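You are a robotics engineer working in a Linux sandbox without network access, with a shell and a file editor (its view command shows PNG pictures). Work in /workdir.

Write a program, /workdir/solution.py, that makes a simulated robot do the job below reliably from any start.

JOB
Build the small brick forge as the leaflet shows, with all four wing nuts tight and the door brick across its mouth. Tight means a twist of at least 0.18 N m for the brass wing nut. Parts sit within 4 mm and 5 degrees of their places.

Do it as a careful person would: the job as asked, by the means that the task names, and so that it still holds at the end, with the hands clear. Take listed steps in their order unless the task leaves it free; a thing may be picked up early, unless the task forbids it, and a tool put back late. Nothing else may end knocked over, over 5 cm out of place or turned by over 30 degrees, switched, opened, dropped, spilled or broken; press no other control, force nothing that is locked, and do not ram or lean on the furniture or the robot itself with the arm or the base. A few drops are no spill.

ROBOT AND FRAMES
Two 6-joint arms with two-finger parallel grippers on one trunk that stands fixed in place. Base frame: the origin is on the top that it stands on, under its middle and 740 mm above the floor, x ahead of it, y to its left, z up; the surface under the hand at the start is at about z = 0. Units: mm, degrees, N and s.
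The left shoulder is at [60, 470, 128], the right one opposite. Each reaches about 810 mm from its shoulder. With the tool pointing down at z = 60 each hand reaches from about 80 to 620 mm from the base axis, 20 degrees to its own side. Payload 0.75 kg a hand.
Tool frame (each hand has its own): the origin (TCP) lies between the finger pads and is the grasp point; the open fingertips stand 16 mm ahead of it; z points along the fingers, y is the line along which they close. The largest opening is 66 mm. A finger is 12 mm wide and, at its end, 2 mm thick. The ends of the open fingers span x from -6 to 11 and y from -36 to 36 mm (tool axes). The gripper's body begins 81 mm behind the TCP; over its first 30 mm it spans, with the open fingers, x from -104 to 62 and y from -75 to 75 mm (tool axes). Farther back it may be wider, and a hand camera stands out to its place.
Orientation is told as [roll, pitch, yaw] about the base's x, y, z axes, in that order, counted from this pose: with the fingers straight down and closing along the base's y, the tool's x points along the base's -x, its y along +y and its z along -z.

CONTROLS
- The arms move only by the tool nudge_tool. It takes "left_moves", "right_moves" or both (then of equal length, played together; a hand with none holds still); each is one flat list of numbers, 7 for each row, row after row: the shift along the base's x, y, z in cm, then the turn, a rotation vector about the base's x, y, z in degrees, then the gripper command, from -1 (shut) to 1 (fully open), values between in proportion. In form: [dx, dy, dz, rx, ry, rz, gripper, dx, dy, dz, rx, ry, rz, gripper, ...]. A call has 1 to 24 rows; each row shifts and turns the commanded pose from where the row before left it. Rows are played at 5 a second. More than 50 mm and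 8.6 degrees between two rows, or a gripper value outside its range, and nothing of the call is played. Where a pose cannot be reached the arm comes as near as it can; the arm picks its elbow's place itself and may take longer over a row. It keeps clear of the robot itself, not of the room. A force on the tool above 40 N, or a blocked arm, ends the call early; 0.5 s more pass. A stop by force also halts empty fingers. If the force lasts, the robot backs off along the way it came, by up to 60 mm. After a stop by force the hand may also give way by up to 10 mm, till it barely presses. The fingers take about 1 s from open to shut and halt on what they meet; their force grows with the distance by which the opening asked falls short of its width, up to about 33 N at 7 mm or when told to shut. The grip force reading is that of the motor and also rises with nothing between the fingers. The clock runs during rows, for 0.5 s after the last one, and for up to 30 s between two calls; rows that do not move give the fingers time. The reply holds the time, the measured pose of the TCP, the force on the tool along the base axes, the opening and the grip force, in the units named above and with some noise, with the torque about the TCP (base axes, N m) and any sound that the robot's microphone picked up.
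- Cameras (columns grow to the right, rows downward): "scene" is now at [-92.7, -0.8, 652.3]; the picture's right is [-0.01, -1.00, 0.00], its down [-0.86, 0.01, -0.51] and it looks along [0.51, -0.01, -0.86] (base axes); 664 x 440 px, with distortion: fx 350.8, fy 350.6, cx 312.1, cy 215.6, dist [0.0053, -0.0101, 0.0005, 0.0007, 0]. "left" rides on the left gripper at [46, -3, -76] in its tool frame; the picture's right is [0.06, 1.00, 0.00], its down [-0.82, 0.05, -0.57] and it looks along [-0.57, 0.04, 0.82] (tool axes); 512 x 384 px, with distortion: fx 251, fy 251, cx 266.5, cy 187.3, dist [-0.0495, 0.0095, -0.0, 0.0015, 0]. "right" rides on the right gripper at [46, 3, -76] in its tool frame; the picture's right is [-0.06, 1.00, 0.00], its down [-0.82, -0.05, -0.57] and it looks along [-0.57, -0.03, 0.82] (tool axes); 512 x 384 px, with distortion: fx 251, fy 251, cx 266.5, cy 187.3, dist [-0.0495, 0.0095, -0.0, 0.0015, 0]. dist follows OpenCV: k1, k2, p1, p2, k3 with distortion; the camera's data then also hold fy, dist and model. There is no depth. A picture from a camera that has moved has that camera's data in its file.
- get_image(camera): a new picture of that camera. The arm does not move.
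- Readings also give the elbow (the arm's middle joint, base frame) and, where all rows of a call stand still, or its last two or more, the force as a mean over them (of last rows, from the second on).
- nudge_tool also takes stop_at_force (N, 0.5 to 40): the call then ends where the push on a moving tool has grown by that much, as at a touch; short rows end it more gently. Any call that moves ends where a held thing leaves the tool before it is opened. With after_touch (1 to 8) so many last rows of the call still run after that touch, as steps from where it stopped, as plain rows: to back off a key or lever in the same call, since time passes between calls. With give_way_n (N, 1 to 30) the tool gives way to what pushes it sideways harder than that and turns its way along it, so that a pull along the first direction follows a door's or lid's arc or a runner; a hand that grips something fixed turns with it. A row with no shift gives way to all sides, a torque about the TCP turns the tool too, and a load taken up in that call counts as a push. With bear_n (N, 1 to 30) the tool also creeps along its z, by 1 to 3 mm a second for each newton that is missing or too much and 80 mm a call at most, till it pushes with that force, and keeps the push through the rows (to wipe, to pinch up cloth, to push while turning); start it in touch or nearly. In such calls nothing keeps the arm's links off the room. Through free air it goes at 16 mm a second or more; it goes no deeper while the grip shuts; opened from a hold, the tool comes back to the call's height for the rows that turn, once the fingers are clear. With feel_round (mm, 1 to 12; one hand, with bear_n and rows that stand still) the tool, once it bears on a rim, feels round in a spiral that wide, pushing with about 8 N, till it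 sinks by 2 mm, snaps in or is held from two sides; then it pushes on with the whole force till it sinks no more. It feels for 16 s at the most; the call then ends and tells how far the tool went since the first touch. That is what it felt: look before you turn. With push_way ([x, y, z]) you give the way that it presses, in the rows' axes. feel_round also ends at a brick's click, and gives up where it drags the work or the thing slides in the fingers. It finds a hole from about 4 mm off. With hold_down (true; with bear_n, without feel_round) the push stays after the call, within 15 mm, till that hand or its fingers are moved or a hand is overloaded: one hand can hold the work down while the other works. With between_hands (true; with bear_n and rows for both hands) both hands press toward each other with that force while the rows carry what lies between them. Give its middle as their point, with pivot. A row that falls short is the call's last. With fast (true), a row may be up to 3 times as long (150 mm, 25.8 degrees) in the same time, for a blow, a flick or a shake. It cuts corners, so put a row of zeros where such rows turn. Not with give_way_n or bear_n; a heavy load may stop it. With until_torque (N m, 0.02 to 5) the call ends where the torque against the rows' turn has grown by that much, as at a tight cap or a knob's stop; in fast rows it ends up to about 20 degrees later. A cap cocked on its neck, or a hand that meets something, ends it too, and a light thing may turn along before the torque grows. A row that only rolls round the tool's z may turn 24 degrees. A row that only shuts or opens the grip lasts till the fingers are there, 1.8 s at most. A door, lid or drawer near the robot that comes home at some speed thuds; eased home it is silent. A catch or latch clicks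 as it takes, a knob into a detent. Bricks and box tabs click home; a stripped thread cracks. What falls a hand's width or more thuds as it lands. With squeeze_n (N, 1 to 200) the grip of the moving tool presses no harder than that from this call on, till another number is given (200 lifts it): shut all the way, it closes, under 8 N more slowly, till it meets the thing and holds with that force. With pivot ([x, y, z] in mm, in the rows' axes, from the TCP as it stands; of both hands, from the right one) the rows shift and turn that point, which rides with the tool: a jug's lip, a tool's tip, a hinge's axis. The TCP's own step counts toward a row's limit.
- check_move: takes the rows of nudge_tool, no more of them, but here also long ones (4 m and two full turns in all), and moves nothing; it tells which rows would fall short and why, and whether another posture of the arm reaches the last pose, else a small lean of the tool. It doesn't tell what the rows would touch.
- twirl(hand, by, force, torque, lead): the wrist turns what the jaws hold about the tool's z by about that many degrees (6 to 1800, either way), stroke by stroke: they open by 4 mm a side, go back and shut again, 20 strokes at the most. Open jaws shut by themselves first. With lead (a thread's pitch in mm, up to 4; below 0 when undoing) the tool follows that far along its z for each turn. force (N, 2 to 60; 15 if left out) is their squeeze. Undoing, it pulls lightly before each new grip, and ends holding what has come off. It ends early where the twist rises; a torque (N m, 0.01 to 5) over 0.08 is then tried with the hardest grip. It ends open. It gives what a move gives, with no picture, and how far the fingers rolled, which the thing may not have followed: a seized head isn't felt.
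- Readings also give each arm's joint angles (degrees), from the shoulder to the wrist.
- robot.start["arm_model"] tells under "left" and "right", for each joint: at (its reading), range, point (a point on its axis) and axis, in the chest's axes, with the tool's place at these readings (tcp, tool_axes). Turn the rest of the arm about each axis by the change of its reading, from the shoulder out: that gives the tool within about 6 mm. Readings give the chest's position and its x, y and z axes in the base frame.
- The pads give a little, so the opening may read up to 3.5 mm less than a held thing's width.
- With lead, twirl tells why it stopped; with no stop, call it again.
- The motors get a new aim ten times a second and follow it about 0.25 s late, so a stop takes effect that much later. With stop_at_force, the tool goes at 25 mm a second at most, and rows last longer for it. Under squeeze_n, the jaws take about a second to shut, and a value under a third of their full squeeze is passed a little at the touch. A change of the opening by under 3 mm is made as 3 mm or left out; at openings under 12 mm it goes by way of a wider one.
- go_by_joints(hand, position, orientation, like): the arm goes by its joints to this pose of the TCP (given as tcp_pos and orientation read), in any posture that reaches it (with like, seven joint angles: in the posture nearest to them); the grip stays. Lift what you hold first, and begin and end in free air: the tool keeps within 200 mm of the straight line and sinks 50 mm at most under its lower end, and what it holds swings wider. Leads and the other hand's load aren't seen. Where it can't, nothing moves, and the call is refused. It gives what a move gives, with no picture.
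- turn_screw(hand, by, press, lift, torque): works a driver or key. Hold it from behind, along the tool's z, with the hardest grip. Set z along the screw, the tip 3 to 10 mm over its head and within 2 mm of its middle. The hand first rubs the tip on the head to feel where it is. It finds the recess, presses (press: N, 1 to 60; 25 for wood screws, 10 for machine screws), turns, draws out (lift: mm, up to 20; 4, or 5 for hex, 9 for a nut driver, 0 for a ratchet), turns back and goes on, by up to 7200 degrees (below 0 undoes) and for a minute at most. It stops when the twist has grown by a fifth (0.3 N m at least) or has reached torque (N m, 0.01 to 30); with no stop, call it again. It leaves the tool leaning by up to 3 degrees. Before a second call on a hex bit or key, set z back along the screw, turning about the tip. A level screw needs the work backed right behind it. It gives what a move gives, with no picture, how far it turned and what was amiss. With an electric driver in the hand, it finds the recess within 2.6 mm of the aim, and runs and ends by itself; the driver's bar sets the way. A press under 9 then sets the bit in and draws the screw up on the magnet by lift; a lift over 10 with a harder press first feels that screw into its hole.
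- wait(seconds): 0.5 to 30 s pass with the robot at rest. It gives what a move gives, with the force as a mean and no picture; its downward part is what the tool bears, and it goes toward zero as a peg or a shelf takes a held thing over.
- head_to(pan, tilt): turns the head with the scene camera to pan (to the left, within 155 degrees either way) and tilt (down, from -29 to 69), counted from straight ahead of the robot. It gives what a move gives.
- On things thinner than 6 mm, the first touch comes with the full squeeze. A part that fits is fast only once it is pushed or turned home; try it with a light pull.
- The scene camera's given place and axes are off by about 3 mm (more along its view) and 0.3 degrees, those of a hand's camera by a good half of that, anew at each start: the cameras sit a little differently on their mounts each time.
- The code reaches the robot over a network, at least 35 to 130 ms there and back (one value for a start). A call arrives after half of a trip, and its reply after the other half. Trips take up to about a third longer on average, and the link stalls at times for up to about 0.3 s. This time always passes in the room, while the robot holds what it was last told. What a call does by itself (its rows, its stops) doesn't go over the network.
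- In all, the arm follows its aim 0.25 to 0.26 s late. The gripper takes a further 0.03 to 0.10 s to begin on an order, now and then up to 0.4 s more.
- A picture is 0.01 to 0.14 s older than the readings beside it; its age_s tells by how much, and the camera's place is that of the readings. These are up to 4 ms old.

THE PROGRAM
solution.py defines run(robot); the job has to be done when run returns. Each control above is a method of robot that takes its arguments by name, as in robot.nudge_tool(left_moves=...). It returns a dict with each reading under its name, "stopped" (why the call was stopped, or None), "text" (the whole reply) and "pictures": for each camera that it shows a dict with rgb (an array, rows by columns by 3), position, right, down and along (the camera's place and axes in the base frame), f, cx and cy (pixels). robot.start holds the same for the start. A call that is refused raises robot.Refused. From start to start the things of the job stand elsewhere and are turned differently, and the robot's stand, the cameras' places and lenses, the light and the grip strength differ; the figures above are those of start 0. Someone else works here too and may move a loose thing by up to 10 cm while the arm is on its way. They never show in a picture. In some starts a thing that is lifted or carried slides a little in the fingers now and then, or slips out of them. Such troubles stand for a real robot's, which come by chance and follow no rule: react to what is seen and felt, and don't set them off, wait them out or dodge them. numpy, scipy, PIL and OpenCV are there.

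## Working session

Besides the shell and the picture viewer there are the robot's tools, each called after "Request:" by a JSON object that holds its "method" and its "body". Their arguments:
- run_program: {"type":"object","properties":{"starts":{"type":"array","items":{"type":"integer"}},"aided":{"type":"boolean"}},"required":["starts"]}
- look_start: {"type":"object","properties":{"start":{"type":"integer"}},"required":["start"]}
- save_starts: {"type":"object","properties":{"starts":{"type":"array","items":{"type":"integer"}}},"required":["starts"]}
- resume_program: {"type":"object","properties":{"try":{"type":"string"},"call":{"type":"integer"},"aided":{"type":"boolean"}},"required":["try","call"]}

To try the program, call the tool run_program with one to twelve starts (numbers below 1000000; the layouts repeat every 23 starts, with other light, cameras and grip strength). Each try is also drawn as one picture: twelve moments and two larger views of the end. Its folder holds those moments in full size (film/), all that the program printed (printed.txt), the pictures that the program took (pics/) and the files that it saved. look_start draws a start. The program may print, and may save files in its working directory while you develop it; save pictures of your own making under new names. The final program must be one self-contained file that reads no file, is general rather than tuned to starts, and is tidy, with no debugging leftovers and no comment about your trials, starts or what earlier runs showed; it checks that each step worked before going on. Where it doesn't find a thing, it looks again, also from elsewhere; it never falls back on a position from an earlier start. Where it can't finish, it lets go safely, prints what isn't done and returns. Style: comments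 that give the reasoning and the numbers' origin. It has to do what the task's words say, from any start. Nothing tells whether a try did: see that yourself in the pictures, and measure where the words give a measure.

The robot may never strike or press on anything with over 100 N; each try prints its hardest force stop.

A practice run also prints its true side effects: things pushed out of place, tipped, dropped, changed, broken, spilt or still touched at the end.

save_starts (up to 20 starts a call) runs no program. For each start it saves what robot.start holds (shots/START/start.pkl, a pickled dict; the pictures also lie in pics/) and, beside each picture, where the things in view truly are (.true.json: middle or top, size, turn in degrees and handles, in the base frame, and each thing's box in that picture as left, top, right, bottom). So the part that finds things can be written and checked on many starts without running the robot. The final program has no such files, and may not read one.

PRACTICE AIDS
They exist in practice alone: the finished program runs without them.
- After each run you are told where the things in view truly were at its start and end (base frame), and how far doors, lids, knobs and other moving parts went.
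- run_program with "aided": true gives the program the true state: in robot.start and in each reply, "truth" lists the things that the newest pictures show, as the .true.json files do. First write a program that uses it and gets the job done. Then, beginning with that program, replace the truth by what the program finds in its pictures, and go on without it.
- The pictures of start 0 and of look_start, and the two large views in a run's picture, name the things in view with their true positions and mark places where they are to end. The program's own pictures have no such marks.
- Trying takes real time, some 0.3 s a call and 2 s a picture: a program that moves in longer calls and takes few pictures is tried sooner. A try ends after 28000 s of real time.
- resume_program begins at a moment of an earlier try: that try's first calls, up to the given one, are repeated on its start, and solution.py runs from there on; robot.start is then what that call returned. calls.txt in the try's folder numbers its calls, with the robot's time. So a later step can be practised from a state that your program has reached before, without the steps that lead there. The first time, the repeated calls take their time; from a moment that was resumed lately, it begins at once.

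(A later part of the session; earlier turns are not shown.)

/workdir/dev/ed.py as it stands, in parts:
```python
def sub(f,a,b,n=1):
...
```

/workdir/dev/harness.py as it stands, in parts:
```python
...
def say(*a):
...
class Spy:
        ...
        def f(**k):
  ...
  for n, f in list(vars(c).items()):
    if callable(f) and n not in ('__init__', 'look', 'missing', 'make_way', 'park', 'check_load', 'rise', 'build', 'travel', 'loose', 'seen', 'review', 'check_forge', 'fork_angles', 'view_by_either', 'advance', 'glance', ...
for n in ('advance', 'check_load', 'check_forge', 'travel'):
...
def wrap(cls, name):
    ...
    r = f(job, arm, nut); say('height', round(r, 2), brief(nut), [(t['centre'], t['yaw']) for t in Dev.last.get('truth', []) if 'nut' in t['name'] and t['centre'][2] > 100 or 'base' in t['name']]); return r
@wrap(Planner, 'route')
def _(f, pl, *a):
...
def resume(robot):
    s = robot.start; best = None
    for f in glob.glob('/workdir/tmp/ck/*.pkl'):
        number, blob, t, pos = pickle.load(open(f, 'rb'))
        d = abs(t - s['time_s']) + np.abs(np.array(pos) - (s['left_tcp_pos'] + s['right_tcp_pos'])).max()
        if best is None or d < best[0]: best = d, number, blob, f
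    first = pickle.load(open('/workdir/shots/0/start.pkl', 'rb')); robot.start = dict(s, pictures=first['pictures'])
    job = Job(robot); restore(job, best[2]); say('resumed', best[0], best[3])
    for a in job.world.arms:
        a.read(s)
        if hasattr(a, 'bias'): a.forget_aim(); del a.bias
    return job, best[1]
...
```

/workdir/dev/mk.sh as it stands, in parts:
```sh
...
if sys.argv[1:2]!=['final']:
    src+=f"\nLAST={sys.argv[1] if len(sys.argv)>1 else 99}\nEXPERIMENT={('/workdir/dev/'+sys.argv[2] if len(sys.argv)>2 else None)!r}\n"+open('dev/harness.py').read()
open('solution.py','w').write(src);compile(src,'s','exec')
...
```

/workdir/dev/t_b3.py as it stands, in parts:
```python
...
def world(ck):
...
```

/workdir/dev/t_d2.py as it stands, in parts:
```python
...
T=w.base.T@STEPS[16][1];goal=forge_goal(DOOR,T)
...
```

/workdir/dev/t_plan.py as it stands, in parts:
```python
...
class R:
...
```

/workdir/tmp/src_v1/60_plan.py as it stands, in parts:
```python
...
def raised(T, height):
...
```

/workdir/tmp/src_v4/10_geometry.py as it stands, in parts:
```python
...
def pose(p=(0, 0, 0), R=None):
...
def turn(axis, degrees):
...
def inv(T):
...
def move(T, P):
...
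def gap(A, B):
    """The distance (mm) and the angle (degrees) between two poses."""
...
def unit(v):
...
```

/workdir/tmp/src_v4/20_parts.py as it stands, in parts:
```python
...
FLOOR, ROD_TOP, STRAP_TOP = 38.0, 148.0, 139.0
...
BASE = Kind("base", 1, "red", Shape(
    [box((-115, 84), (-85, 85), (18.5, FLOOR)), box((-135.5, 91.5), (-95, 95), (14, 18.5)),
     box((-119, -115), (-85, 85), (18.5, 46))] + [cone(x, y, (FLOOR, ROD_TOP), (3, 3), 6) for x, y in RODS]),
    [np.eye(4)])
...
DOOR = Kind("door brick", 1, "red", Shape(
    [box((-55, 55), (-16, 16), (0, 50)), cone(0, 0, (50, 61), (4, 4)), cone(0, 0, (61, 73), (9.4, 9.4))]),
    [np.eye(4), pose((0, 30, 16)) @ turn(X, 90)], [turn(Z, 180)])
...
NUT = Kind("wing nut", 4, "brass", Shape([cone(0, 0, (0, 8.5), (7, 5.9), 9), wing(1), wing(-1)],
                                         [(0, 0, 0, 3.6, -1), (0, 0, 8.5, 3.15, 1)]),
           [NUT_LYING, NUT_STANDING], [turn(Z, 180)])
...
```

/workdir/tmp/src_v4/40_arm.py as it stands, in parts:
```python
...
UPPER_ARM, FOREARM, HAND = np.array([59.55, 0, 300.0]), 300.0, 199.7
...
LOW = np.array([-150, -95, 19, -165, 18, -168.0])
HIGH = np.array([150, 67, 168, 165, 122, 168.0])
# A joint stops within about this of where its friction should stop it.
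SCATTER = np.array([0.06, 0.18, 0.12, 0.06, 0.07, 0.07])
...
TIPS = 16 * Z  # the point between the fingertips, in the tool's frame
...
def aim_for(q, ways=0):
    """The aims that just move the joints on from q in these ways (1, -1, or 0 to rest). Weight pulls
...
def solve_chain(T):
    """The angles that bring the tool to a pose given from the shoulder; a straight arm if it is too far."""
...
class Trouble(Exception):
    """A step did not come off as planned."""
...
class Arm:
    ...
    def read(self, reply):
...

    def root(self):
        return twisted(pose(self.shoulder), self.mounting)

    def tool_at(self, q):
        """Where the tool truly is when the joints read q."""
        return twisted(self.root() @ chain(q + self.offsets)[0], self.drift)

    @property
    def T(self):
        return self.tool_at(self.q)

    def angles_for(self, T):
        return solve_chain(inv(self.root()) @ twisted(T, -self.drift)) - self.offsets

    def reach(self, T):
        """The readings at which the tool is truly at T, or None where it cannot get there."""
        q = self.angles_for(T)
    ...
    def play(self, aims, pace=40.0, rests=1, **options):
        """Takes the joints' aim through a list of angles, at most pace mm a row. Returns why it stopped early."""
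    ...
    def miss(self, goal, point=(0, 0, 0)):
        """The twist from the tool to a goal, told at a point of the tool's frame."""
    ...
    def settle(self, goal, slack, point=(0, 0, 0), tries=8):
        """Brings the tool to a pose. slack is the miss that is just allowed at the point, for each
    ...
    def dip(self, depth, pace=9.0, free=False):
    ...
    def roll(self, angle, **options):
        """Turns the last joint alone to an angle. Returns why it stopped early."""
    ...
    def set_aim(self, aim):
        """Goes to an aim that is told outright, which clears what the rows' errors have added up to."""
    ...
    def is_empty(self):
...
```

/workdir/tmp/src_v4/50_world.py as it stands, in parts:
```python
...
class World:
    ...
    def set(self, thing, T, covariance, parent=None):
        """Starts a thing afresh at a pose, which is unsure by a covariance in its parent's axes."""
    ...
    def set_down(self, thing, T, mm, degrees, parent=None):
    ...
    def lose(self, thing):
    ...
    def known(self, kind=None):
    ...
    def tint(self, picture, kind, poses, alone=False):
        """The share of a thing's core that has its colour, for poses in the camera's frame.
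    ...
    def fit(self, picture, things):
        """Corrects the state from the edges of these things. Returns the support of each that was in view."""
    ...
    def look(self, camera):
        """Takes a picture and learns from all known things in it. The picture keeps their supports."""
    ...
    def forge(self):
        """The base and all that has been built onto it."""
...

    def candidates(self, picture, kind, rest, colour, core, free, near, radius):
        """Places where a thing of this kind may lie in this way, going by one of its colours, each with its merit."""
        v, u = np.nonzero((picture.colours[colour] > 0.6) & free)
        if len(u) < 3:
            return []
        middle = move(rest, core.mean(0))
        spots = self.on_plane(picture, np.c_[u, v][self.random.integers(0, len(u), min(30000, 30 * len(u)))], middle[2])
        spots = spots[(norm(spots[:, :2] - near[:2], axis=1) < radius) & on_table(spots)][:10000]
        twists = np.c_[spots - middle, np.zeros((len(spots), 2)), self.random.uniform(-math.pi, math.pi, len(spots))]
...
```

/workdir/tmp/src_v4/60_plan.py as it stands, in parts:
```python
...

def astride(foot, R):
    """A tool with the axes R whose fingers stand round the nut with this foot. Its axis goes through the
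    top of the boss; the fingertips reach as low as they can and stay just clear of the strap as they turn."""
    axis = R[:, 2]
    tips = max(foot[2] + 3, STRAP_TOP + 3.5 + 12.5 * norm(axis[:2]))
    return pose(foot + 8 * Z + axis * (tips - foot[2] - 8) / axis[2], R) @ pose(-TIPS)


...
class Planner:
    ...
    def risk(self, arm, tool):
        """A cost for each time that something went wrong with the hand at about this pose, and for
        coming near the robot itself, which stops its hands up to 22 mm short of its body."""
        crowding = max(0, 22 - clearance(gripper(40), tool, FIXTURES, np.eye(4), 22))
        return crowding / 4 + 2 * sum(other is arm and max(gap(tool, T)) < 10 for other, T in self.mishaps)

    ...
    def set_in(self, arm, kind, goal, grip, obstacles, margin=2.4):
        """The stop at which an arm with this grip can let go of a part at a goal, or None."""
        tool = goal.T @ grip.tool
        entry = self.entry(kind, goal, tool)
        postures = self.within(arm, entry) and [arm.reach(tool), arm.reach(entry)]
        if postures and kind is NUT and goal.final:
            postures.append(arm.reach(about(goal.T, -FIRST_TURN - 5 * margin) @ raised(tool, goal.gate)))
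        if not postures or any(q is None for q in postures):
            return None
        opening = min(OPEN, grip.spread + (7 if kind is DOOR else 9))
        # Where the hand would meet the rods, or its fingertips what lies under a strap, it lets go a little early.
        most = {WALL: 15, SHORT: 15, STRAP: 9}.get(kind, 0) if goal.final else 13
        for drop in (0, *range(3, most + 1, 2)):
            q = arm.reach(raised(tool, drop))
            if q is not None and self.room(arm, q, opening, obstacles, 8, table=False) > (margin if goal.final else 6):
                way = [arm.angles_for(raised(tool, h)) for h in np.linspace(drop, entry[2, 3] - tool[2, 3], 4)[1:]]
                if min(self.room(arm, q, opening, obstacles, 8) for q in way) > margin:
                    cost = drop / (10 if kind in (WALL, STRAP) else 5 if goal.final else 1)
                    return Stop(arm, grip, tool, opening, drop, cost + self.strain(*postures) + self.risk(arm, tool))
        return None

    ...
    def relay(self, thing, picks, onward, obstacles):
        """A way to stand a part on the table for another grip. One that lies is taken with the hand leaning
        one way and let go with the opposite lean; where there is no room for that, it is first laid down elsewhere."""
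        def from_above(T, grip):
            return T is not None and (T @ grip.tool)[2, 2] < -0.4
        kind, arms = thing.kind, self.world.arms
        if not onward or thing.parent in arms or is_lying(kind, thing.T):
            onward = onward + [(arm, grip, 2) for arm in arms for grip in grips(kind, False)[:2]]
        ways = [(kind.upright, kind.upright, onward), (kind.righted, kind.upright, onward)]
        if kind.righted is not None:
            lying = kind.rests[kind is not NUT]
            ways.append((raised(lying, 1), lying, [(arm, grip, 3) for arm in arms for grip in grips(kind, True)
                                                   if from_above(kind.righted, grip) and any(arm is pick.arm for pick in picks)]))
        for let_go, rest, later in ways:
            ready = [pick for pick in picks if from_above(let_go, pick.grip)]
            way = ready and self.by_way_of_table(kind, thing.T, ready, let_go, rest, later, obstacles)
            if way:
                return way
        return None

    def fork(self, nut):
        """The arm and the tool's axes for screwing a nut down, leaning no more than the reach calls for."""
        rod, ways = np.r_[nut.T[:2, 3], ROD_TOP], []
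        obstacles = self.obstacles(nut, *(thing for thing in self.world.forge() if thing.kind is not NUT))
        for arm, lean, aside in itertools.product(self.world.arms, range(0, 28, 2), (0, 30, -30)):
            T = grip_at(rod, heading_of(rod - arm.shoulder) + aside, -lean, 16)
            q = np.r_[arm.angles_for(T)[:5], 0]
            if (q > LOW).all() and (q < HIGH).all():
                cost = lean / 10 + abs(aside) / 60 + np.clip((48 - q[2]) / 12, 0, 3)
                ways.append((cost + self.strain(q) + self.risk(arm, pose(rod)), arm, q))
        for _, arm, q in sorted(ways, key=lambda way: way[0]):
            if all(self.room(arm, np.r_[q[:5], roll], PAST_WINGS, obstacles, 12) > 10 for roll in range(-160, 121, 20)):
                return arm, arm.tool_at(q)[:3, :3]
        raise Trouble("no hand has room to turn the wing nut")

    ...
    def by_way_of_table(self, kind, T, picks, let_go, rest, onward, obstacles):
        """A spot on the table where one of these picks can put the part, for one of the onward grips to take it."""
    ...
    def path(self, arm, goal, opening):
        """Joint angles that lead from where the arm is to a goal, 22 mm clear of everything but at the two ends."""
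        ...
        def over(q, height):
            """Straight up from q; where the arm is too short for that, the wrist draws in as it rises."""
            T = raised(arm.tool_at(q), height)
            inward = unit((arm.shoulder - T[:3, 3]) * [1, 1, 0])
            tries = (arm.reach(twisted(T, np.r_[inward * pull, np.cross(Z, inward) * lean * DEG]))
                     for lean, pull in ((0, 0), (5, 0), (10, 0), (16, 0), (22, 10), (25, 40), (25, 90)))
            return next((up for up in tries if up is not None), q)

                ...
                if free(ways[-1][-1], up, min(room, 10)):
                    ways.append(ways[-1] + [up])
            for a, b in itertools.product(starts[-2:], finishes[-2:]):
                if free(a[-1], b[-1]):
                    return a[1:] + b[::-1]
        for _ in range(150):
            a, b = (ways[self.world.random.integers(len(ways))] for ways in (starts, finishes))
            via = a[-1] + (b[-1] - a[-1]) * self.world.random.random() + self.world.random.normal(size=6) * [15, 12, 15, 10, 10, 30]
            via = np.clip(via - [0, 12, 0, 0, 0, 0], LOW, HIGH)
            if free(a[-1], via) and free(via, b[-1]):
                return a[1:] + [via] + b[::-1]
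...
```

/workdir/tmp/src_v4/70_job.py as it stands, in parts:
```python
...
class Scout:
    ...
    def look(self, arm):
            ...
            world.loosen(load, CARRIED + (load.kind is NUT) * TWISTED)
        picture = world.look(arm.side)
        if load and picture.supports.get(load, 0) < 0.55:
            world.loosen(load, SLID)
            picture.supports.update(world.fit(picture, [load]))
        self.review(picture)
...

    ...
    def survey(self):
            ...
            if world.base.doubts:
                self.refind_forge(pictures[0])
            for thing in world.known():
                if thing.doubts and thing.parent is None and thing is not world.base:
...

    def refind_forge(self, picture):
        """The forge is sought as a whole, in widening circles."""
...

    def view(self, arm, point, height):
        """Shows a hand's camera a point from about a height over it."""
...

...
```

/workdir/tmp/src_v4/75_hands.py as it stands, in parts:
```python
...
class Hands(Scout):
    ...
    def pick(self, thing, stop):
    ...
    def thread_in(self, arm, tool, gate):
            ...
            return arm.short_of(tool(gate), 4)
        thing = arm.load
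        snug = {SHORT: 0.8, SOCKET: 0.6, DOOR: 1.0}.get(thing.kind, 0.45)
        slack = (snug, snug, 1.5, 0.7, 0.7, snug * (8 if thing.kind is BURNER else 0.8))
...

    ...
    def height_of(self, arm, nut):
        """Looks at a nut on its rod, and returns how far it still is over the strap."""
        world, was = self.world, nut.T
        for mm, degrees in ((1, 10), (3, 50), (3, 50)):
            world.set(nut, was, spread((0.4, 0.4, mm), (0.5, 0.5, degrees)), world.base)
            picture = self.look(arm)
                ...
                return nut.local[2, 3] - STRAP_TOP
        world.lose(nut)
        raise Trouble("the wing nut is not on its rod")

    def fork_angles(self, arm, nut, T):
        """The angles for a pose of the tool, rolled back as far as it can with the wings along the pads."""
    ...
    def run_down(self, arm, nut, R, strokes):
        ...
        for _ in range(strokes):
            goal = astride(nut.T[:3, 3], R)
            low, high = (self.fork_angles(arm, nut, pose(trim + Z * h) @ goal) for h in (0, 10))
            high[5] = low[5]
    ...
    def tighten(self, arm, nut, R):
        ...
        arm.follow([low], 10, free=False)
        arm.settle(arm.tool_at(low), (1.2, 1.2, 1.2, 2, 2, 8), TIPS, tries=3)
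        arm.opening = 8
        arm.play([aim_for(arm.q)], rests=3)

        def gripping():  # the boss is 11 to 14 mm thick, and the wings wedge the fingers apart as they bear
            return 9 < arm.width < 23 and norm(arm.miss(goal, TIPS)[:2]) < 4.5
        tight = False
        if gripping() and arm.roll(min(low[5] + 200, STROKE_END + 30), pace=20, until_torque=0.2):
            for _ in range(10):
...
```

```bash
cd /workdir; python3 - <<'P'
import sys;sys.path.insert(0,'dev')
from ed import sub
# A: singularities
sub('40_arm.py','''# A joint stops within about this''','''# On the way the elbow stays bent by this much: the rows' errors of a few mm must not stretch the arm.
BENT = 36.0
# A joint stops within about this''')
sub('40_arm.py','''    @property
    def twist(self):''','''    def bend_elbow(self):
        """From straight the elbow might bend either way, so the wrist is drawn in with the posture told."""
        if self.reply[self.side + "_joint angles"][3] < LOW[2] - 2:
            inward = unit(self.shoulder - move(self.told, -HAND * Z))
            self.set_aim(aim_for(solve_chain(pose(10 * inward + 5 * Z - self.shoulder) @ self.told)))

    @property
    def twist(self):''')
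sub('60_plan.py','''            return next((up for up in tries if up is not None), q)''','''            return next((up for up in tries if up is not None and up[2] > min(BENT, q[2] + 2)), q)''')
sub('60_plan.py','''            via = np.clip(via - [0, 12, 0, 0, 0, 0], LOW, HIGH)''','''            via = np.clip(via - [0, 12, 0, 0, 0, 0], LOW + [6, 6, BENT - LOW[2], 6, 10, 6], HIGH - 6)''')
sub('80_steps.py','''            thing = arm.load
            if thing and arm.is_empty():''','''            arm.bend_elbow()
            thing = arm.load
            if thing and arm.is_empty():''')
# B, E: relays
sub('60_plan.py','''            return T is not None and (T @ grip.tool)[2, 2] < -0.4
''','''            return T is not None and (T @ grip.tool)[2, 2] < (-0.25 if kind is DOOR else -0.4)
''')
sub('60_plan.py','''            lying = kind.rests[kind is not NUT]
            ways.append((raised(lying, 1), lying, [(arm, grip, 3) for arm''','''            lying, to_go = kind.rests[kind is not NUT], 3.5 + min(grip.cost + cost for _, grip, cost in onward)
            ways.append((raised(lying, 1), lying, [(arm, grip, to_go) for arm''')
sub('60_plan.py','''        for let_go, rest, later in ways:
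            ready = [pick for pick in picks if from_above(let_go, pick.grip)]
            way = ready and self.by_way_of_table(kind, thing.T, ready, let_go, rest, later, obstacles)
            if way:
                return way
        return None
''','''        best = None
        for let_go, rest, later in ways:
            ready = [pick for pick in picks if from_above(let_go, pick.grip)]
            if ready and (best is None or best[1].cost > ready[0].cost + 2):
                way = self.by_way_of_table(kind, thing.T, ready, let_go, rest, later, obstacles)
                best = min(filter(None, (best, way)), key=lambda way: way[0], default=None)
        return best
''')
sub('60_plan.py','''        # Where the hand would meet the rods, or its''','''        if kind is DOOR and margin < 2:  # at a pinch the opening fingers may brush the roof, which is clamped by then
            margin -= 1.2
        # Where the hand would meet the rods, or its''')
sub('60_plan.py','max(gap(tool, T)) < 10 for','max(gap(tool, T)) < 15 for')
# C: tighten
sub('60_plan.py','''def astride(foot, R):
    """A tool with the axes R whose fingers stand round the nut with this foot. Its axis goes through the
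    top of the boss; the fingertips reach as low as they can and stay just clear of the strap as they turn."""
    axis = R[:, 2]
    tips = max(foot[2] + 3, STRAP_TOP + 3.5 + 12.5 * norm(axis[:2]))''','''def astride(foot, R, clear=3.5):
    """A tool with the axes R whose fingers stand round the nut with this foot. Its axis goes through the
    top of the boss; the fingertips reach as low as they can and stay this clear of the strap as they turn."""
    axis = R[:, 2]
    tips = max(foot[2] + 3, STRAP_TOP + clear + 12.5 * norm(axis[:2]))''')
sub('60_plan.py','np.clip((48 - q[2]) / 12, 0, 3)','np.clip((44 - q[2]) / 12, 0, 3)')
sub('75_hands.py','''        goal = astride(nut.T[:3, 3], R)
        low, high = (self.fork_angles(arm, nut, raised(goal, h)) for h in (0, 10))''','''        goal = astride(nut.T[:3, 3], R, 0)
        low, high = (self.fork_angles(arm, nut, raised(goal, h)) for h in (0, 10))''')
sub('75_hands.py','''        arm.settle(arm.tool_at(low), (1.2, 1.2, 1.2, 2, 2, 8), TIPS, tries=3)
        arm.opening = 8
        arm.play([aim_for(arm.q)], rests=3)

        def gripping():  # the boss is 11 to 14 mm thick, and the wings wedge the fingers apart as they bear
            return 9 < arm.width < 23 and norm(arm.miss(goal, TIPS)[:2]) < 4.5
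        tight = False
        if gripping() and arm.roll(''','''        arm.settle(arm.tool_at(low), (1.2, 1.2, 3, 2, 2, 8), TIPS, tries=3)
        for _ in range(3):
            if arm.miss(goal, TIPS)[2] < -1.2:
                arm.dip(-arm.miss(goal, TIPS)[2], 6, free=True)
        arm.opening = 8
        arm.play([aim_for(arm.q)], rests=3)

        def gripping():  # the boss is 11 to 14 mm thick, and the wings wedge the fingers apart as they bear
            return 9 < arm.width < 23 and norm(arm.miss(goal, TIPS)[:2]) < 4.5
        tight, deep = False, arm.miss(goal, TIPS)[2] > -2.5  # a finger that rides up on a wing would lever the forge away
        if deep and gripping() and arm.roll(''')
sub('75_hands.py','''        world, was = self.world, nut.T
        for mm, degrees in ((1, 10), (3, 50), (3, 50)):
            world.set(nut, was, spread''','''        world, was = self.world, nut.local
        for mm, degrees in ((1, 10), (3, 50), (3, 50)):
            world.set(nut, world.base.T @ was, spread''')
sub('75_hands.py','''        world.lose(nut)
        raise Trouble("the wing nut is not on its rod")''','''        if world.tint(picture, NUT, inv(picture.eye.T) @ nut.T) < 0.15:  # no brass there at all
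            world.lose(nut)
        raise Trouble("the wing nut does not show on its rod")''')
# D: following the forge
sub('50_world.py','''    def candidates(self''','''    def follow_forge(self, picture, circles):
        """A forge that fits a picture poorly may have been pushed. It is sought as a whole, within each
        of some (mm, degrees) in turn, and is moved only where that fits clearly better."""
        things = [thing for thing in self.forge() if thing.kind is not NUT]

        def fitting(supports):
            return np.mean([supports[thing] for thing in things if thing in supports] or [0])
        before = fitting(picture.supports)
        for mm, degrees in circles if before < 0.6 else ():
            covariance, states = self.P.copy(), [dict(vars(node)) for node in self.nodes]
            self.set_down(self.base, self.base.T, mm, degrees)
            supports = self.fit(picture, things)
            if fitting(supports) > max(0.62, before + 0.2):
                picture.supports.update(supports)
                return
            self.P = covariance
            for node, state in zip(self.nodes, states):
                vars(node).update(state)

    def candidates(self''')
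sub('70_job.py','''        picture = world.look(arm.side)
''','''        picture = world.look(arm.side)
        if world.known(BASE) and norm(arm.T[:2, 3] - world.base.T[:2, 3]) < 130:
            world.follow_forge(picture, [(4, 2)])
''')
sub('70_job.py','''                self.refind_forge(pictures[0])
''','''                world.follow_forge(pictures[0], [(8, 3), (25, 8), (50, 15), (70, 25)])
''')
s=open('src/70_job.py').read();a=s.index('    def refind_forge');b=s.index('    def view(self');open('src/70_job.py','w').write(s[:a]+s[b:])
s=open('dev/harness.py').read()
s=s.replace("'glance', 'lift_clear')","'glance', 'lift_clear', 'blends_in', 'free_up', 'rescue', 'to_come')")
s=s.replace("@wrap(Planner, 'route')","""@wrap(World, 'follow_forge')
def _(f, w, p, c):
    was = w.base.local; f(w, p, c)
    if w.base.local is not was: say('FORGE MOVED', np.round(gap(was, w.base.local), 1), [round(p.supports[t], 2) for t in w.forge() if t in p.supports])
@wrap(Planner, 'route')""")
open('dev/harness.py','w').write(s)
P
echo "{}" > dev/FAULTS; dev/mk.sh 11; grep CHECK runs/030_start39/notes.txt | tail -2;  grep CHECK runs/030_start43/notes.txt | tail -2; grep CHECK runs/030_start40/notes.txt | tail -2; cd dev; python3 t_d2.py | tail -1; timeout 500 python3 t_plan.py 20 16
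```

```text
[397 652s] CHECKPOINT step 9 call 397
[426 687s] CHECKPOINT step 10 call 426
[311 489s] CHECKPOINT step 9 call 311
[337 522s] CHECKPOINT step 10 call 337
[964 1693s] CHECKPOINT step 15 call 964
[999 1746s] CHECKPOINT step 16 call 999
[('Stop(left <[480.7  80.5 109.2] y-109 t118> o26 d0)', np.float64(0.0)), ('Stop(left <[480.7  80.5 109.2] y-109 t118> o26 d0)', np.float64(0.0)), ('Stop(left <[480.7  80.5 109.2] y71 t118> o26 d0)', np.float64(0.0)), ('Stop(left <[480.7  80.5 109.2] y71 t118> o26 d0)', np.float64(0.0)), ('Stop(left <[482.9  80.1 107.8] y56 t108> o26 d0)', np.float64(3.3)), ('Stop(left <[480.9  81.1 107.8] y71 t108> o26 d0)', np.float64(0.0)), ('Stop(left <[482.9  80.1 107.8] y56 t108> o26 d0)', np.float64(3.3)), ('Stop(left <[480.9  81.1 107.8] y71 t108> o26 d0)', np.float64(0.0))]
20 50 wall :L0(5)R8d13 wall :R0d13 short:R8d5(5) wall :L25 wall :L0(3)R0 short:R0 roof :R8 roof :R0 strap:R0d5 strap:R0d5 wing :R12(8)R38(4)R8 wing :R0(6)R38(3)R0 wing :R38(3)R0 wing :R38(5)R0 burne:R0 burne:L60 door :L20
16 55 wall :R25(5)R0d13 wall :R0d13 short:L8(6)R0d11 wall :L0R0 wall :L0R0 short:L0R0 roof :R0 roof :R0 strap:R0d5 strap:R0d5 wing :R38(3)R0 wing :R38(4)R0 wing :R12(7)R38(3)R0 wing :R38(3)R0 burne:R0 burne:L60 door :L35
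```

```bash
cd /workdir; ls; wc -l src/*; cat dev/mk.sh; cat dev/FAULTS; ls runs | tail -20
```

```text
dev
pics
runs
shots
solution.py
src
start0
tmp
    12 src/00_head.py
   213 src/10_geometry.py
    84 src/20_parts.py
   130 src/30_picture.py
   307 src/40_arm.py
   414 src/50_world.py
   416 src/60_plan.py
   184 src/70_job.py
   290 src/75_hands.py
   196 src/80_steps.py
  2246 total
#!/bin/bash
# mk.sh [LAST] [experiment]  -> development build;  mk.sh final -> clean build
cd /workdir
python3 - "$@" <<'P'
import glob,sys
src='\n\n'.join(open(f).read().rstrip('\n')+'\n' for f in sorted(glob.glob('src/*.py')))
if sys.argv[1:2]!=['final']:
    src+=f"\nLAST={sys.argv[1] if len(sys.argv)>1 else 99}\nEXPERIMENT={('/workdir/dev/'+sys.argv[2] if len(sys.argv)>2 else None)!r}\n"+open('dev/harness.py').read()
open('solution.py','w').write(src);compile(src,'s','exec')
P
{}
027_start1
027_start2
027_start3
027_start4
028_start0
028_start1
028_start14
028_start4
028_start5
028_start6
028_start8
028_start9
029_start1
029_start4
030_start15
030_start2
030_start39
030_start40
030_start43
030_start45
```

```bash
cd /workdir; cat src/00_head.py src/10_geometry.py src/20_parts.py
```

```text
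import collections
import functools
import itertools
import math
import types

import cv2
import numpy as np
from numpy.linalg import norm
from scipy.linalg import block_diag
from scipy.spatial.transform import Rotation

# ---------------------------------------------------------------------------
# Geometry. A pose is a 4x4 matrix; a twist is [shift (mm), rotation vector (rad)].
# ---------------------------------------------------------------------------

X, Y, Z = np.eye(3)
DEG = math.pi / 180


def rot(vec):
    return cv2.Rodrigues(np.asarray(vec, float))[0]


def rotvec(R):
    return Rotation.from_matrix(R).as_rotvec()


def pose(p=(0, 0, 0), R=None):
    T = np.eye(4)
    T[:3, 3] = p
    if R is not None:
        T[:3, :3] = R
    return T


def turn(axis, degrees):
    return pose(R=rot(np.asarray(axis, float) * degrees * DEG))


def flat(x, y, z, yaw):
    """The pose of a level thing at (x, y, z), turned by yaw degrees."""
    return pose((x, y, z)) @ turn(Z, yaw)


def raised(T, height):
    return pose(Z * height) @ T


def about(T, degrees):
    """A turn about the upright line through a pose."""
    return pose(T[:3, 3]) @ turn(Z, degrees) @ pose(-T[:3, 3])


def inv(T):
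    return pose(-T[:3, :3].T @ T[:3, 3], T[:3, :3].T)


def move(T, P):
    return np.asarray(P, float) @ T[:3, :3].T + T[:3, 3]


def move_many(poses, P):
    return P @ np.swapaxes(poses[..., :3, :3], -1, -2) + poses[..., None, :3, 3]


def twisted(T, twist):
    """T shifted, and turned about its own origin, in the axes of its parent frame."""
    return pose(T[:3, 3] + twist[:3], rot(twist[3:]) @ T[:3, :3])


def twist_between(A, B):
    return np.r_[B[:3, 3] - A[:3, 3], rotvec(B[:3, :3] @ A[:3, :3].T)]


def gap(A, B):
    """The distance (mm) and the angle (degrees) between two poses."""
    t = twist_between(A, B)
    return norm(t[:3]), norm(t[3:]) / DEG


def heading_of(v):
    return math.atan2(v[1], v[0]) / DEG


def yaw_of(T):
    return heading_of(T[:3, 0])


def tilt_of(T):
    return math.acos(min(1.0, max(-1.0, T[2, 2]))) / DEG


def unit(v):
    return v / np.maximum(norm(v, axis=-1, keepdims=True), 1e-12)


def skew(v):
    return np.array([[0, -v[2], v[1]], [v[2], 0, -v[0]], [-v[1], v[0], 0]])


def lever(centre, R=np.eye(3)):
    """Turns a twist about a centre, in the axes R, into one about the origin."""
    return np.block([[R, skew(centre) @ R], [0 * R, R]])


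def twisted_many(T, twists):
    poses = np.tile(T, (len(twists), 1, 1))
    poses[:, :3, :3] = Rotation.from_rotvec(twists[:, 3:]).as_matrix() @ T[:3, :3]
    poses[:, :3, 3] += twists[:, :3]
    return poses


def spread(mm, degrees):
    """The covariance of a twist; each of the two is one standard deviation or three."""
    return np.diag(np.r_[np.broadcast_to(mm, 3), np.broadcast_to(degrees, 3) * DEG] ** 2)


class Solid:
    """A convex body between two polygons with the same number of corners."""

    def __init__(self, lower, upper, step=5.0):
        lower, upper = np.asarray(lower, float), np.asarray(upper, float)
        n = len(lower)
        self.corners = np.vstack([lower, upper])
        self.middle = self.corners.mean(0)
        after = np.roll(np.arange(n), -1)
        sides = np.cross(lower[after] - lower, upper - lower)
        caps = [np.cross(c[1] - c[0], c[2] - c[1]) for c in (lower, upper)]
        normals = unit(np.vstack([sides, caps]))
        on_face = np.vstack([lower, lower[:1], upper[:1]])
        self.normals = normals * np.sign(((on_face - self.middle) * normals).sum(1))[:, None]
        self.offsets = (self.normals * on_face).sum(1)
        # Points along the edges, each with its direction and the normals of the two faces.
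        self.edges = []
        for i in range(n):
            for a, b, other in ((lower[i], lower[after[i]], n), (upper[i], upper[after[i]], n + 1),
                                (lower[i], upper[i], (i - 1) % n)):
                count = max(1, round(norm(b - a) / step))
                for s in (np.arange(count) + 0.5) / count:
                    self.edges.append([a + s * (b - a), unit(b - a), self.normals[i], self.normals[other]])

    def hides(self, eye, P, slack):
        """Which of the points lie more than slack behind where their line of sight enters the body."""
        ray = P - eye
        length = norm(ray, axis=1)
        along = ray @ self.normals.T / length[:, None]
        room = self.offsets - 0.05 - self.normals @ eye
        reach = room / np.where(np.abs(along) < 1e-9, 1e-9, along)
        enter = np.where(along < 0, reach, 0).max(1)
        leave = np.where(along >= 0, reach, np.inf).min(1)
        return (enter < leave) & (enter < length - slack)


def box(xs, ys, zs, step=5.0):
    ring = [(xs[0], ys[0]), (xs[1], ys[0]), (xs[1], ys[1]), (xs[0], ys[1])]
    return Solid([(*c, zs[0]) for c in ring], [(*c, zs[1]) for c in ring], step)


def block(length, width, height):
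    return box((-length / 2, length / 2), (-width / 2, width / 2), (-height / 2, height / 2))


def shifted(solid, T, step=5.0):
    return Solid(*np.split(move(T, solid.corners), 2), step)


def cone(x, y, zs, radii, step=5.0, sides=16):
    angles = np.arange(sides) * 2 * math.pi / sides
    # The polygon is widened to the mean width of the circle that it stands for.
    wide = math.pi / sides / math.sin(math.pi / sides)
    rings = [np.c_[x + wide * r * np.cos(angles), y + wide * r * np.sin(angles), np.full(sides, z)]
             for z, r in zip(zs, radii)]
    return Solid(*rings, step)


class Shape:
    """What a camera sees of a thing: convex solids, and the rims of holes (x, y, z, radius, side).
    At the heights in seams two solids join smoothly, without an edge."""

    def __init__(self, solids, holes=(), seams=()):
        self.solids = solids
        rows = [edge for solid in solids for edge in solid.edges]
        on_solids = len(rows)
        for x, y, z, radius, side in holes:
            for a in np.arange(16) * math.pi / 8:
                out = np.array([math.cos(a), math.sin(a), 0])
                rows.append([np.array([x, y, z]) + radius * out, np.cross(Z, out), side * Z, side * Z])
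        self.rim = np.arange(len(rows)) >= on_solids
        self.points, self.tangents, self.face_a, self.face_b = np.array(rows).transpose(1, 0, 2)
        self.face_a[np.isin(self.points[:, 2], seams)] = self.face_b[np.isin(self.points[:, 2], seams)] = 0
        # Faces less than 30 degrees apart stand for a round surface: it shows only as an outline.
        self.round = ((self.face_a * self.face_b).sum(1) > math.cos(30 * DEG)) & ~self.rim
        self.corners = np.vstack([s.corners for s in solids])
        self.low, self.high = self.corners.min(0), self.corners.max(0)
        self.middle = (self.low + self.high) / 2
        self.radius = norm(self.corners - self.middle, axis=1).max()
        self.skin = np.vstack([self.corners, self.points[~self.rim]])
        self.normals = np.vstack([s.normals for s in solids])
        self.offsets = np.concatenate([s.offsets for s in solids])
        self.firsts = np.cumsum([0] + [len(s.offsets) for s in solids[:-1]])

    def facing(self, eye, rows=slice(None)):
        """Which edge points show from an eye (or from each of several eyes)."""
        sight = unit(eye[..., None, :] - self.points[rows])
        a, b = (sight * self.face_a[rows]).sum(-1), (sight * self.face_b[rows]).sum(-1)
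        return np.where(self.round[rows], (a > 0) != (b > 0), np.maximum(a, b) > 0.03)

    def distance(self, P):
        """A lower bound on the distance of points from the shape; below 0 inside it."""
        return np.maximum.reduceat(P @ self.normals.T - self.offsets, self.firsts, axis=1).min(1)


def clearance(a, A, b, B, enough):
    """The room between two shapes at the poses A and B; only values under enough are exact."""
    room = norm(move(A, a.middle) - move(B, b.middle)) - a.radius - b.radius
    if room >= enough:
        return room
    room = enough
    for one, other, T in ((a, b, inv(B) @ A), (b, a, inv(A) @ B)):
        P = move(T, one.skin)
        P = P[((P > other.low - enough) & (P < other.high + enough)).all(1)]
        if len(P):
            room = min(room, other.distance(P).min())
    return room
# ---------------------------------------------------------------------------
# The parts and their places. Sizes (mm) are measured on the parts, places on the leaflet.
# The forge's frame lies on the table midway between the four rods; x runs from mouth to back.
# ---------------------------------------------------------------------------

FLOOR, ROD_TOP, STRAP_TOP = 38.0, 148.0, 139.0
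RODS = [(x, y) for x in (51.0, -51.0) for y in (59.0, -59.0)]


class Kind:
    """A sort of thing: its shape, the colour of its first solid, and the ways it can lie on the table."""

    def __init__(self, name, count, colour, shape, rests, same=()):
        self.name, self.count, self.colour, self.shape = name, count, colour, shape
        self.rests = rests
        self.upright = rests[0]  # how it is put down for another grip
        self.righted = None  # let go from here, it drops from its side onto its foot
        self.same = [np.eye(4), *same]  # turns that leave it looking and working the same
        first = shape.solids[0]
        picks = first.corners[:: max(1, len(first.corners) // 8)]
        self.core = np.vstack([first.middle + s * (picks - first.middle) for s in (0.35, 0.75)])
        self.marks = []  # further colours that it is known by, each with the points that have it
        self.beyond = np.zeros((0, 3))  # points just past its ends, where its colour must have stopped


def brick(name, count, size, holes=(), bore=0.0, colour="grey"):
    rims = [(x, 0, side * size[2] / 2, bore / 2, side) for x in holes for side in (1, -1)]
    rests = [pose((0, 0, size[2] / 2)), pose((0, 0, size[1] / 2)) @ turn(X, 90)]
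    kind = Kind(name, count, colour, Shape([block(*size)], rims), rests, [turn(axis, 180) for axis in (Z, X, Y)])
    tilt = math.atan2(size[1], size[2]) - 12 * DEG  # 12 degrees past its balance
    kind.righted = pose(Z * (1 + (size[1] * math.sin(tilt) + size[2] * math.cos(tilt)) / 2), rot(X * tilt))
    kind.beyond = np.array([(side * (size[0] / 2 + 0.55 * size[2] + 5), y, 0) for side in (1, -1) for y in (-6, 6)])
    return kind


def wing(side):
    outline = [(5.6, 2.5), (11.6, 4.1), (15.9, 9.9), (16.5, 14.6), (14, 17.6), (10, 16.3), (5.4, 7.2)]
    return Solid(*[[(side * x, y, z) for x, z in outline] for y in (-1.6, 1.6)], step=2.0)


BASE = Kind("base", 1, "red", Shape(
    [box((-115, 84), (-85, 85), (18.5, FLOOR)), box((-135.5, 91.5), (-95, 95), (14, 18.5)),
     box((-119, -115), (-85, 85), (18.5, 46))] + [cone(x, y, (FLOOR, ROD_TOP), (3, 3), 6) for x, y in RODS]),
    [np.eye(4)])
WALL = brick("wall brick", 4, (152, 36, 32), (51, -51), 8)
SHORT = brick("short brick", 2, (78, 36, 32))
ROOF = brick("roof brick", 2, (154, 50, 32), (59, -59), 8)
SOCKET = brick("burner brick", 1, (154, 48, 56), (0,), 23.4)
STRAP = brick("strap", 2, (150, 25, 5), (59, -59), 7.5, "dark")
STRAP.rests = [pose((0, 0, 14.5)), pose((0, 0, 2.5))]  # on the rack's bars, or on the table
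STRAP.upright, STRAP.righted = STRAP.rests[1], None
DOOR = Kind("door brick", 1, "red", Shape(
    [box((-55, 55), (-16, 16), (0, 50)), cone(0, 0, (50, 61), (4, 4)), cone(0, 0, (61, 73), (9.4, 9.4))]),
    [np.eye(4), pose((0, 30, 16)) @ turn(X, 90)], [turn(Z, 180)])
COLLAR = 50.0  # the underside of the burner's collar, from its foot
BURNER = Kind("burner", 1, "grey", Shape(
    [cone(0, 0, zs, radii, sides=24) for zs, radii in (
        ((0, COLLAR), (10.5, 10.5)), ((COLLAR, 57.5), (17.5, 17.5)), ((57.5, 99.5), (10.5, 10.5)), ((99.5, 115.5), (10.5, 19)),
        ((115.5, 127), (19, 19)), ((127, 135), (6, 6)), ((135, 147), (3.7, 3.7)))], seams=(0.0, 99.5, 115.5)),
    [np.eye(4), pose((0, 73, 16.5)) @ turn(X, 88.7)])
BURNER.core = np.array([(0, 0, z) for z in (54, 65, 80, 95, 105)] + [(x, y, 118) for x in (-9, 9) for y in (-9, 9)])
# Standing, its steel mirrors the table; then the brass nipple gives it away.
BURNER.marks = [("brass", np.array([(0, 0, z) for z in (131, 135, 139, 143)]))]
# A wing nut lies on its wings and the rim of its boss, or stands on its boss.
NUT_LYING, NUT_STANDING = pose((0, 7, 8.3)) @ turn(X, 112), np.eye(4)
NUT = Kind("wing nut", 4, "brass", Shape([cone(0, 0, (0, 8.5), (7, 5.9), 9), wing(1), wing(-1)],
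                                         [(0, 0, 0, 3.6, -1), (0, 0, 8.5, 3.15, 1)]),
           [NUT_LYING, NUT_STANDING], [turn(Z, 180)])
NUT.upright, NUT.righted = NUT_STANDING, pose((0, 0, 3.2)) @ turn(X, 20)
NUT.core = np.array([(side * x, 0, z) for side in (1, -1) for x, z in ((4, 2), (4, 6), (8, 7), (11, 9), (12, 14), (14, 12))])
# Things that only have to be avoided: the leaflet, which leans back, and the burner's wooden holder.
LEAFLET = Kind("leaflet", 1, "grey", Shape([shifted(box((0, 3), (-210, 210), (0, 300)), pose((0, 0, 6)) @ turn(Y, 30), 15)]), [np.eye(4)])
HOLDER = Kind("holder", 1, "wood", Shape([box((-35, 35), (-35, 35), (0, 45))], [(0, 0, 45, 12, 1)]), [np.eye(4)])
KINDS = [BASE, LEAFLET, HOLDER, WALL, SHORT, ROOF, STRAP, NUT, SOCKET, BURNER, DOOR]

# The leaflet's steps 2 to 11, each part with its pose in the forge's frame.
STEPS = (
    [(WALL, flat(0, y, 54, 0)) for y in (59, -59)] + [(SHORT, flat(58, 0, 54, 90))]
    + [(WALL, flat(0, y, 86, 0)) for y in (59, -59)] + [(SHORT, flat(58, 0, 86, 90))]
    + [(ROOF, flat(x, 0, 118, 90)) for x in (51, -51)]
    + [(STRAP, flat(x, 0, 136.5, 90)) for x in (51, -51)]
    + [(NUT, flat(x, y, STRAP_TOP, 0)) for x, y in RODS]
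    + [(SOCKET, flat(0, 0, 130, 90)), (BURNER, flat(0, 0, 158 - COLLAR, 0)), (DOOR, flat(-95, 0, FLOOR, 90))]
)
```

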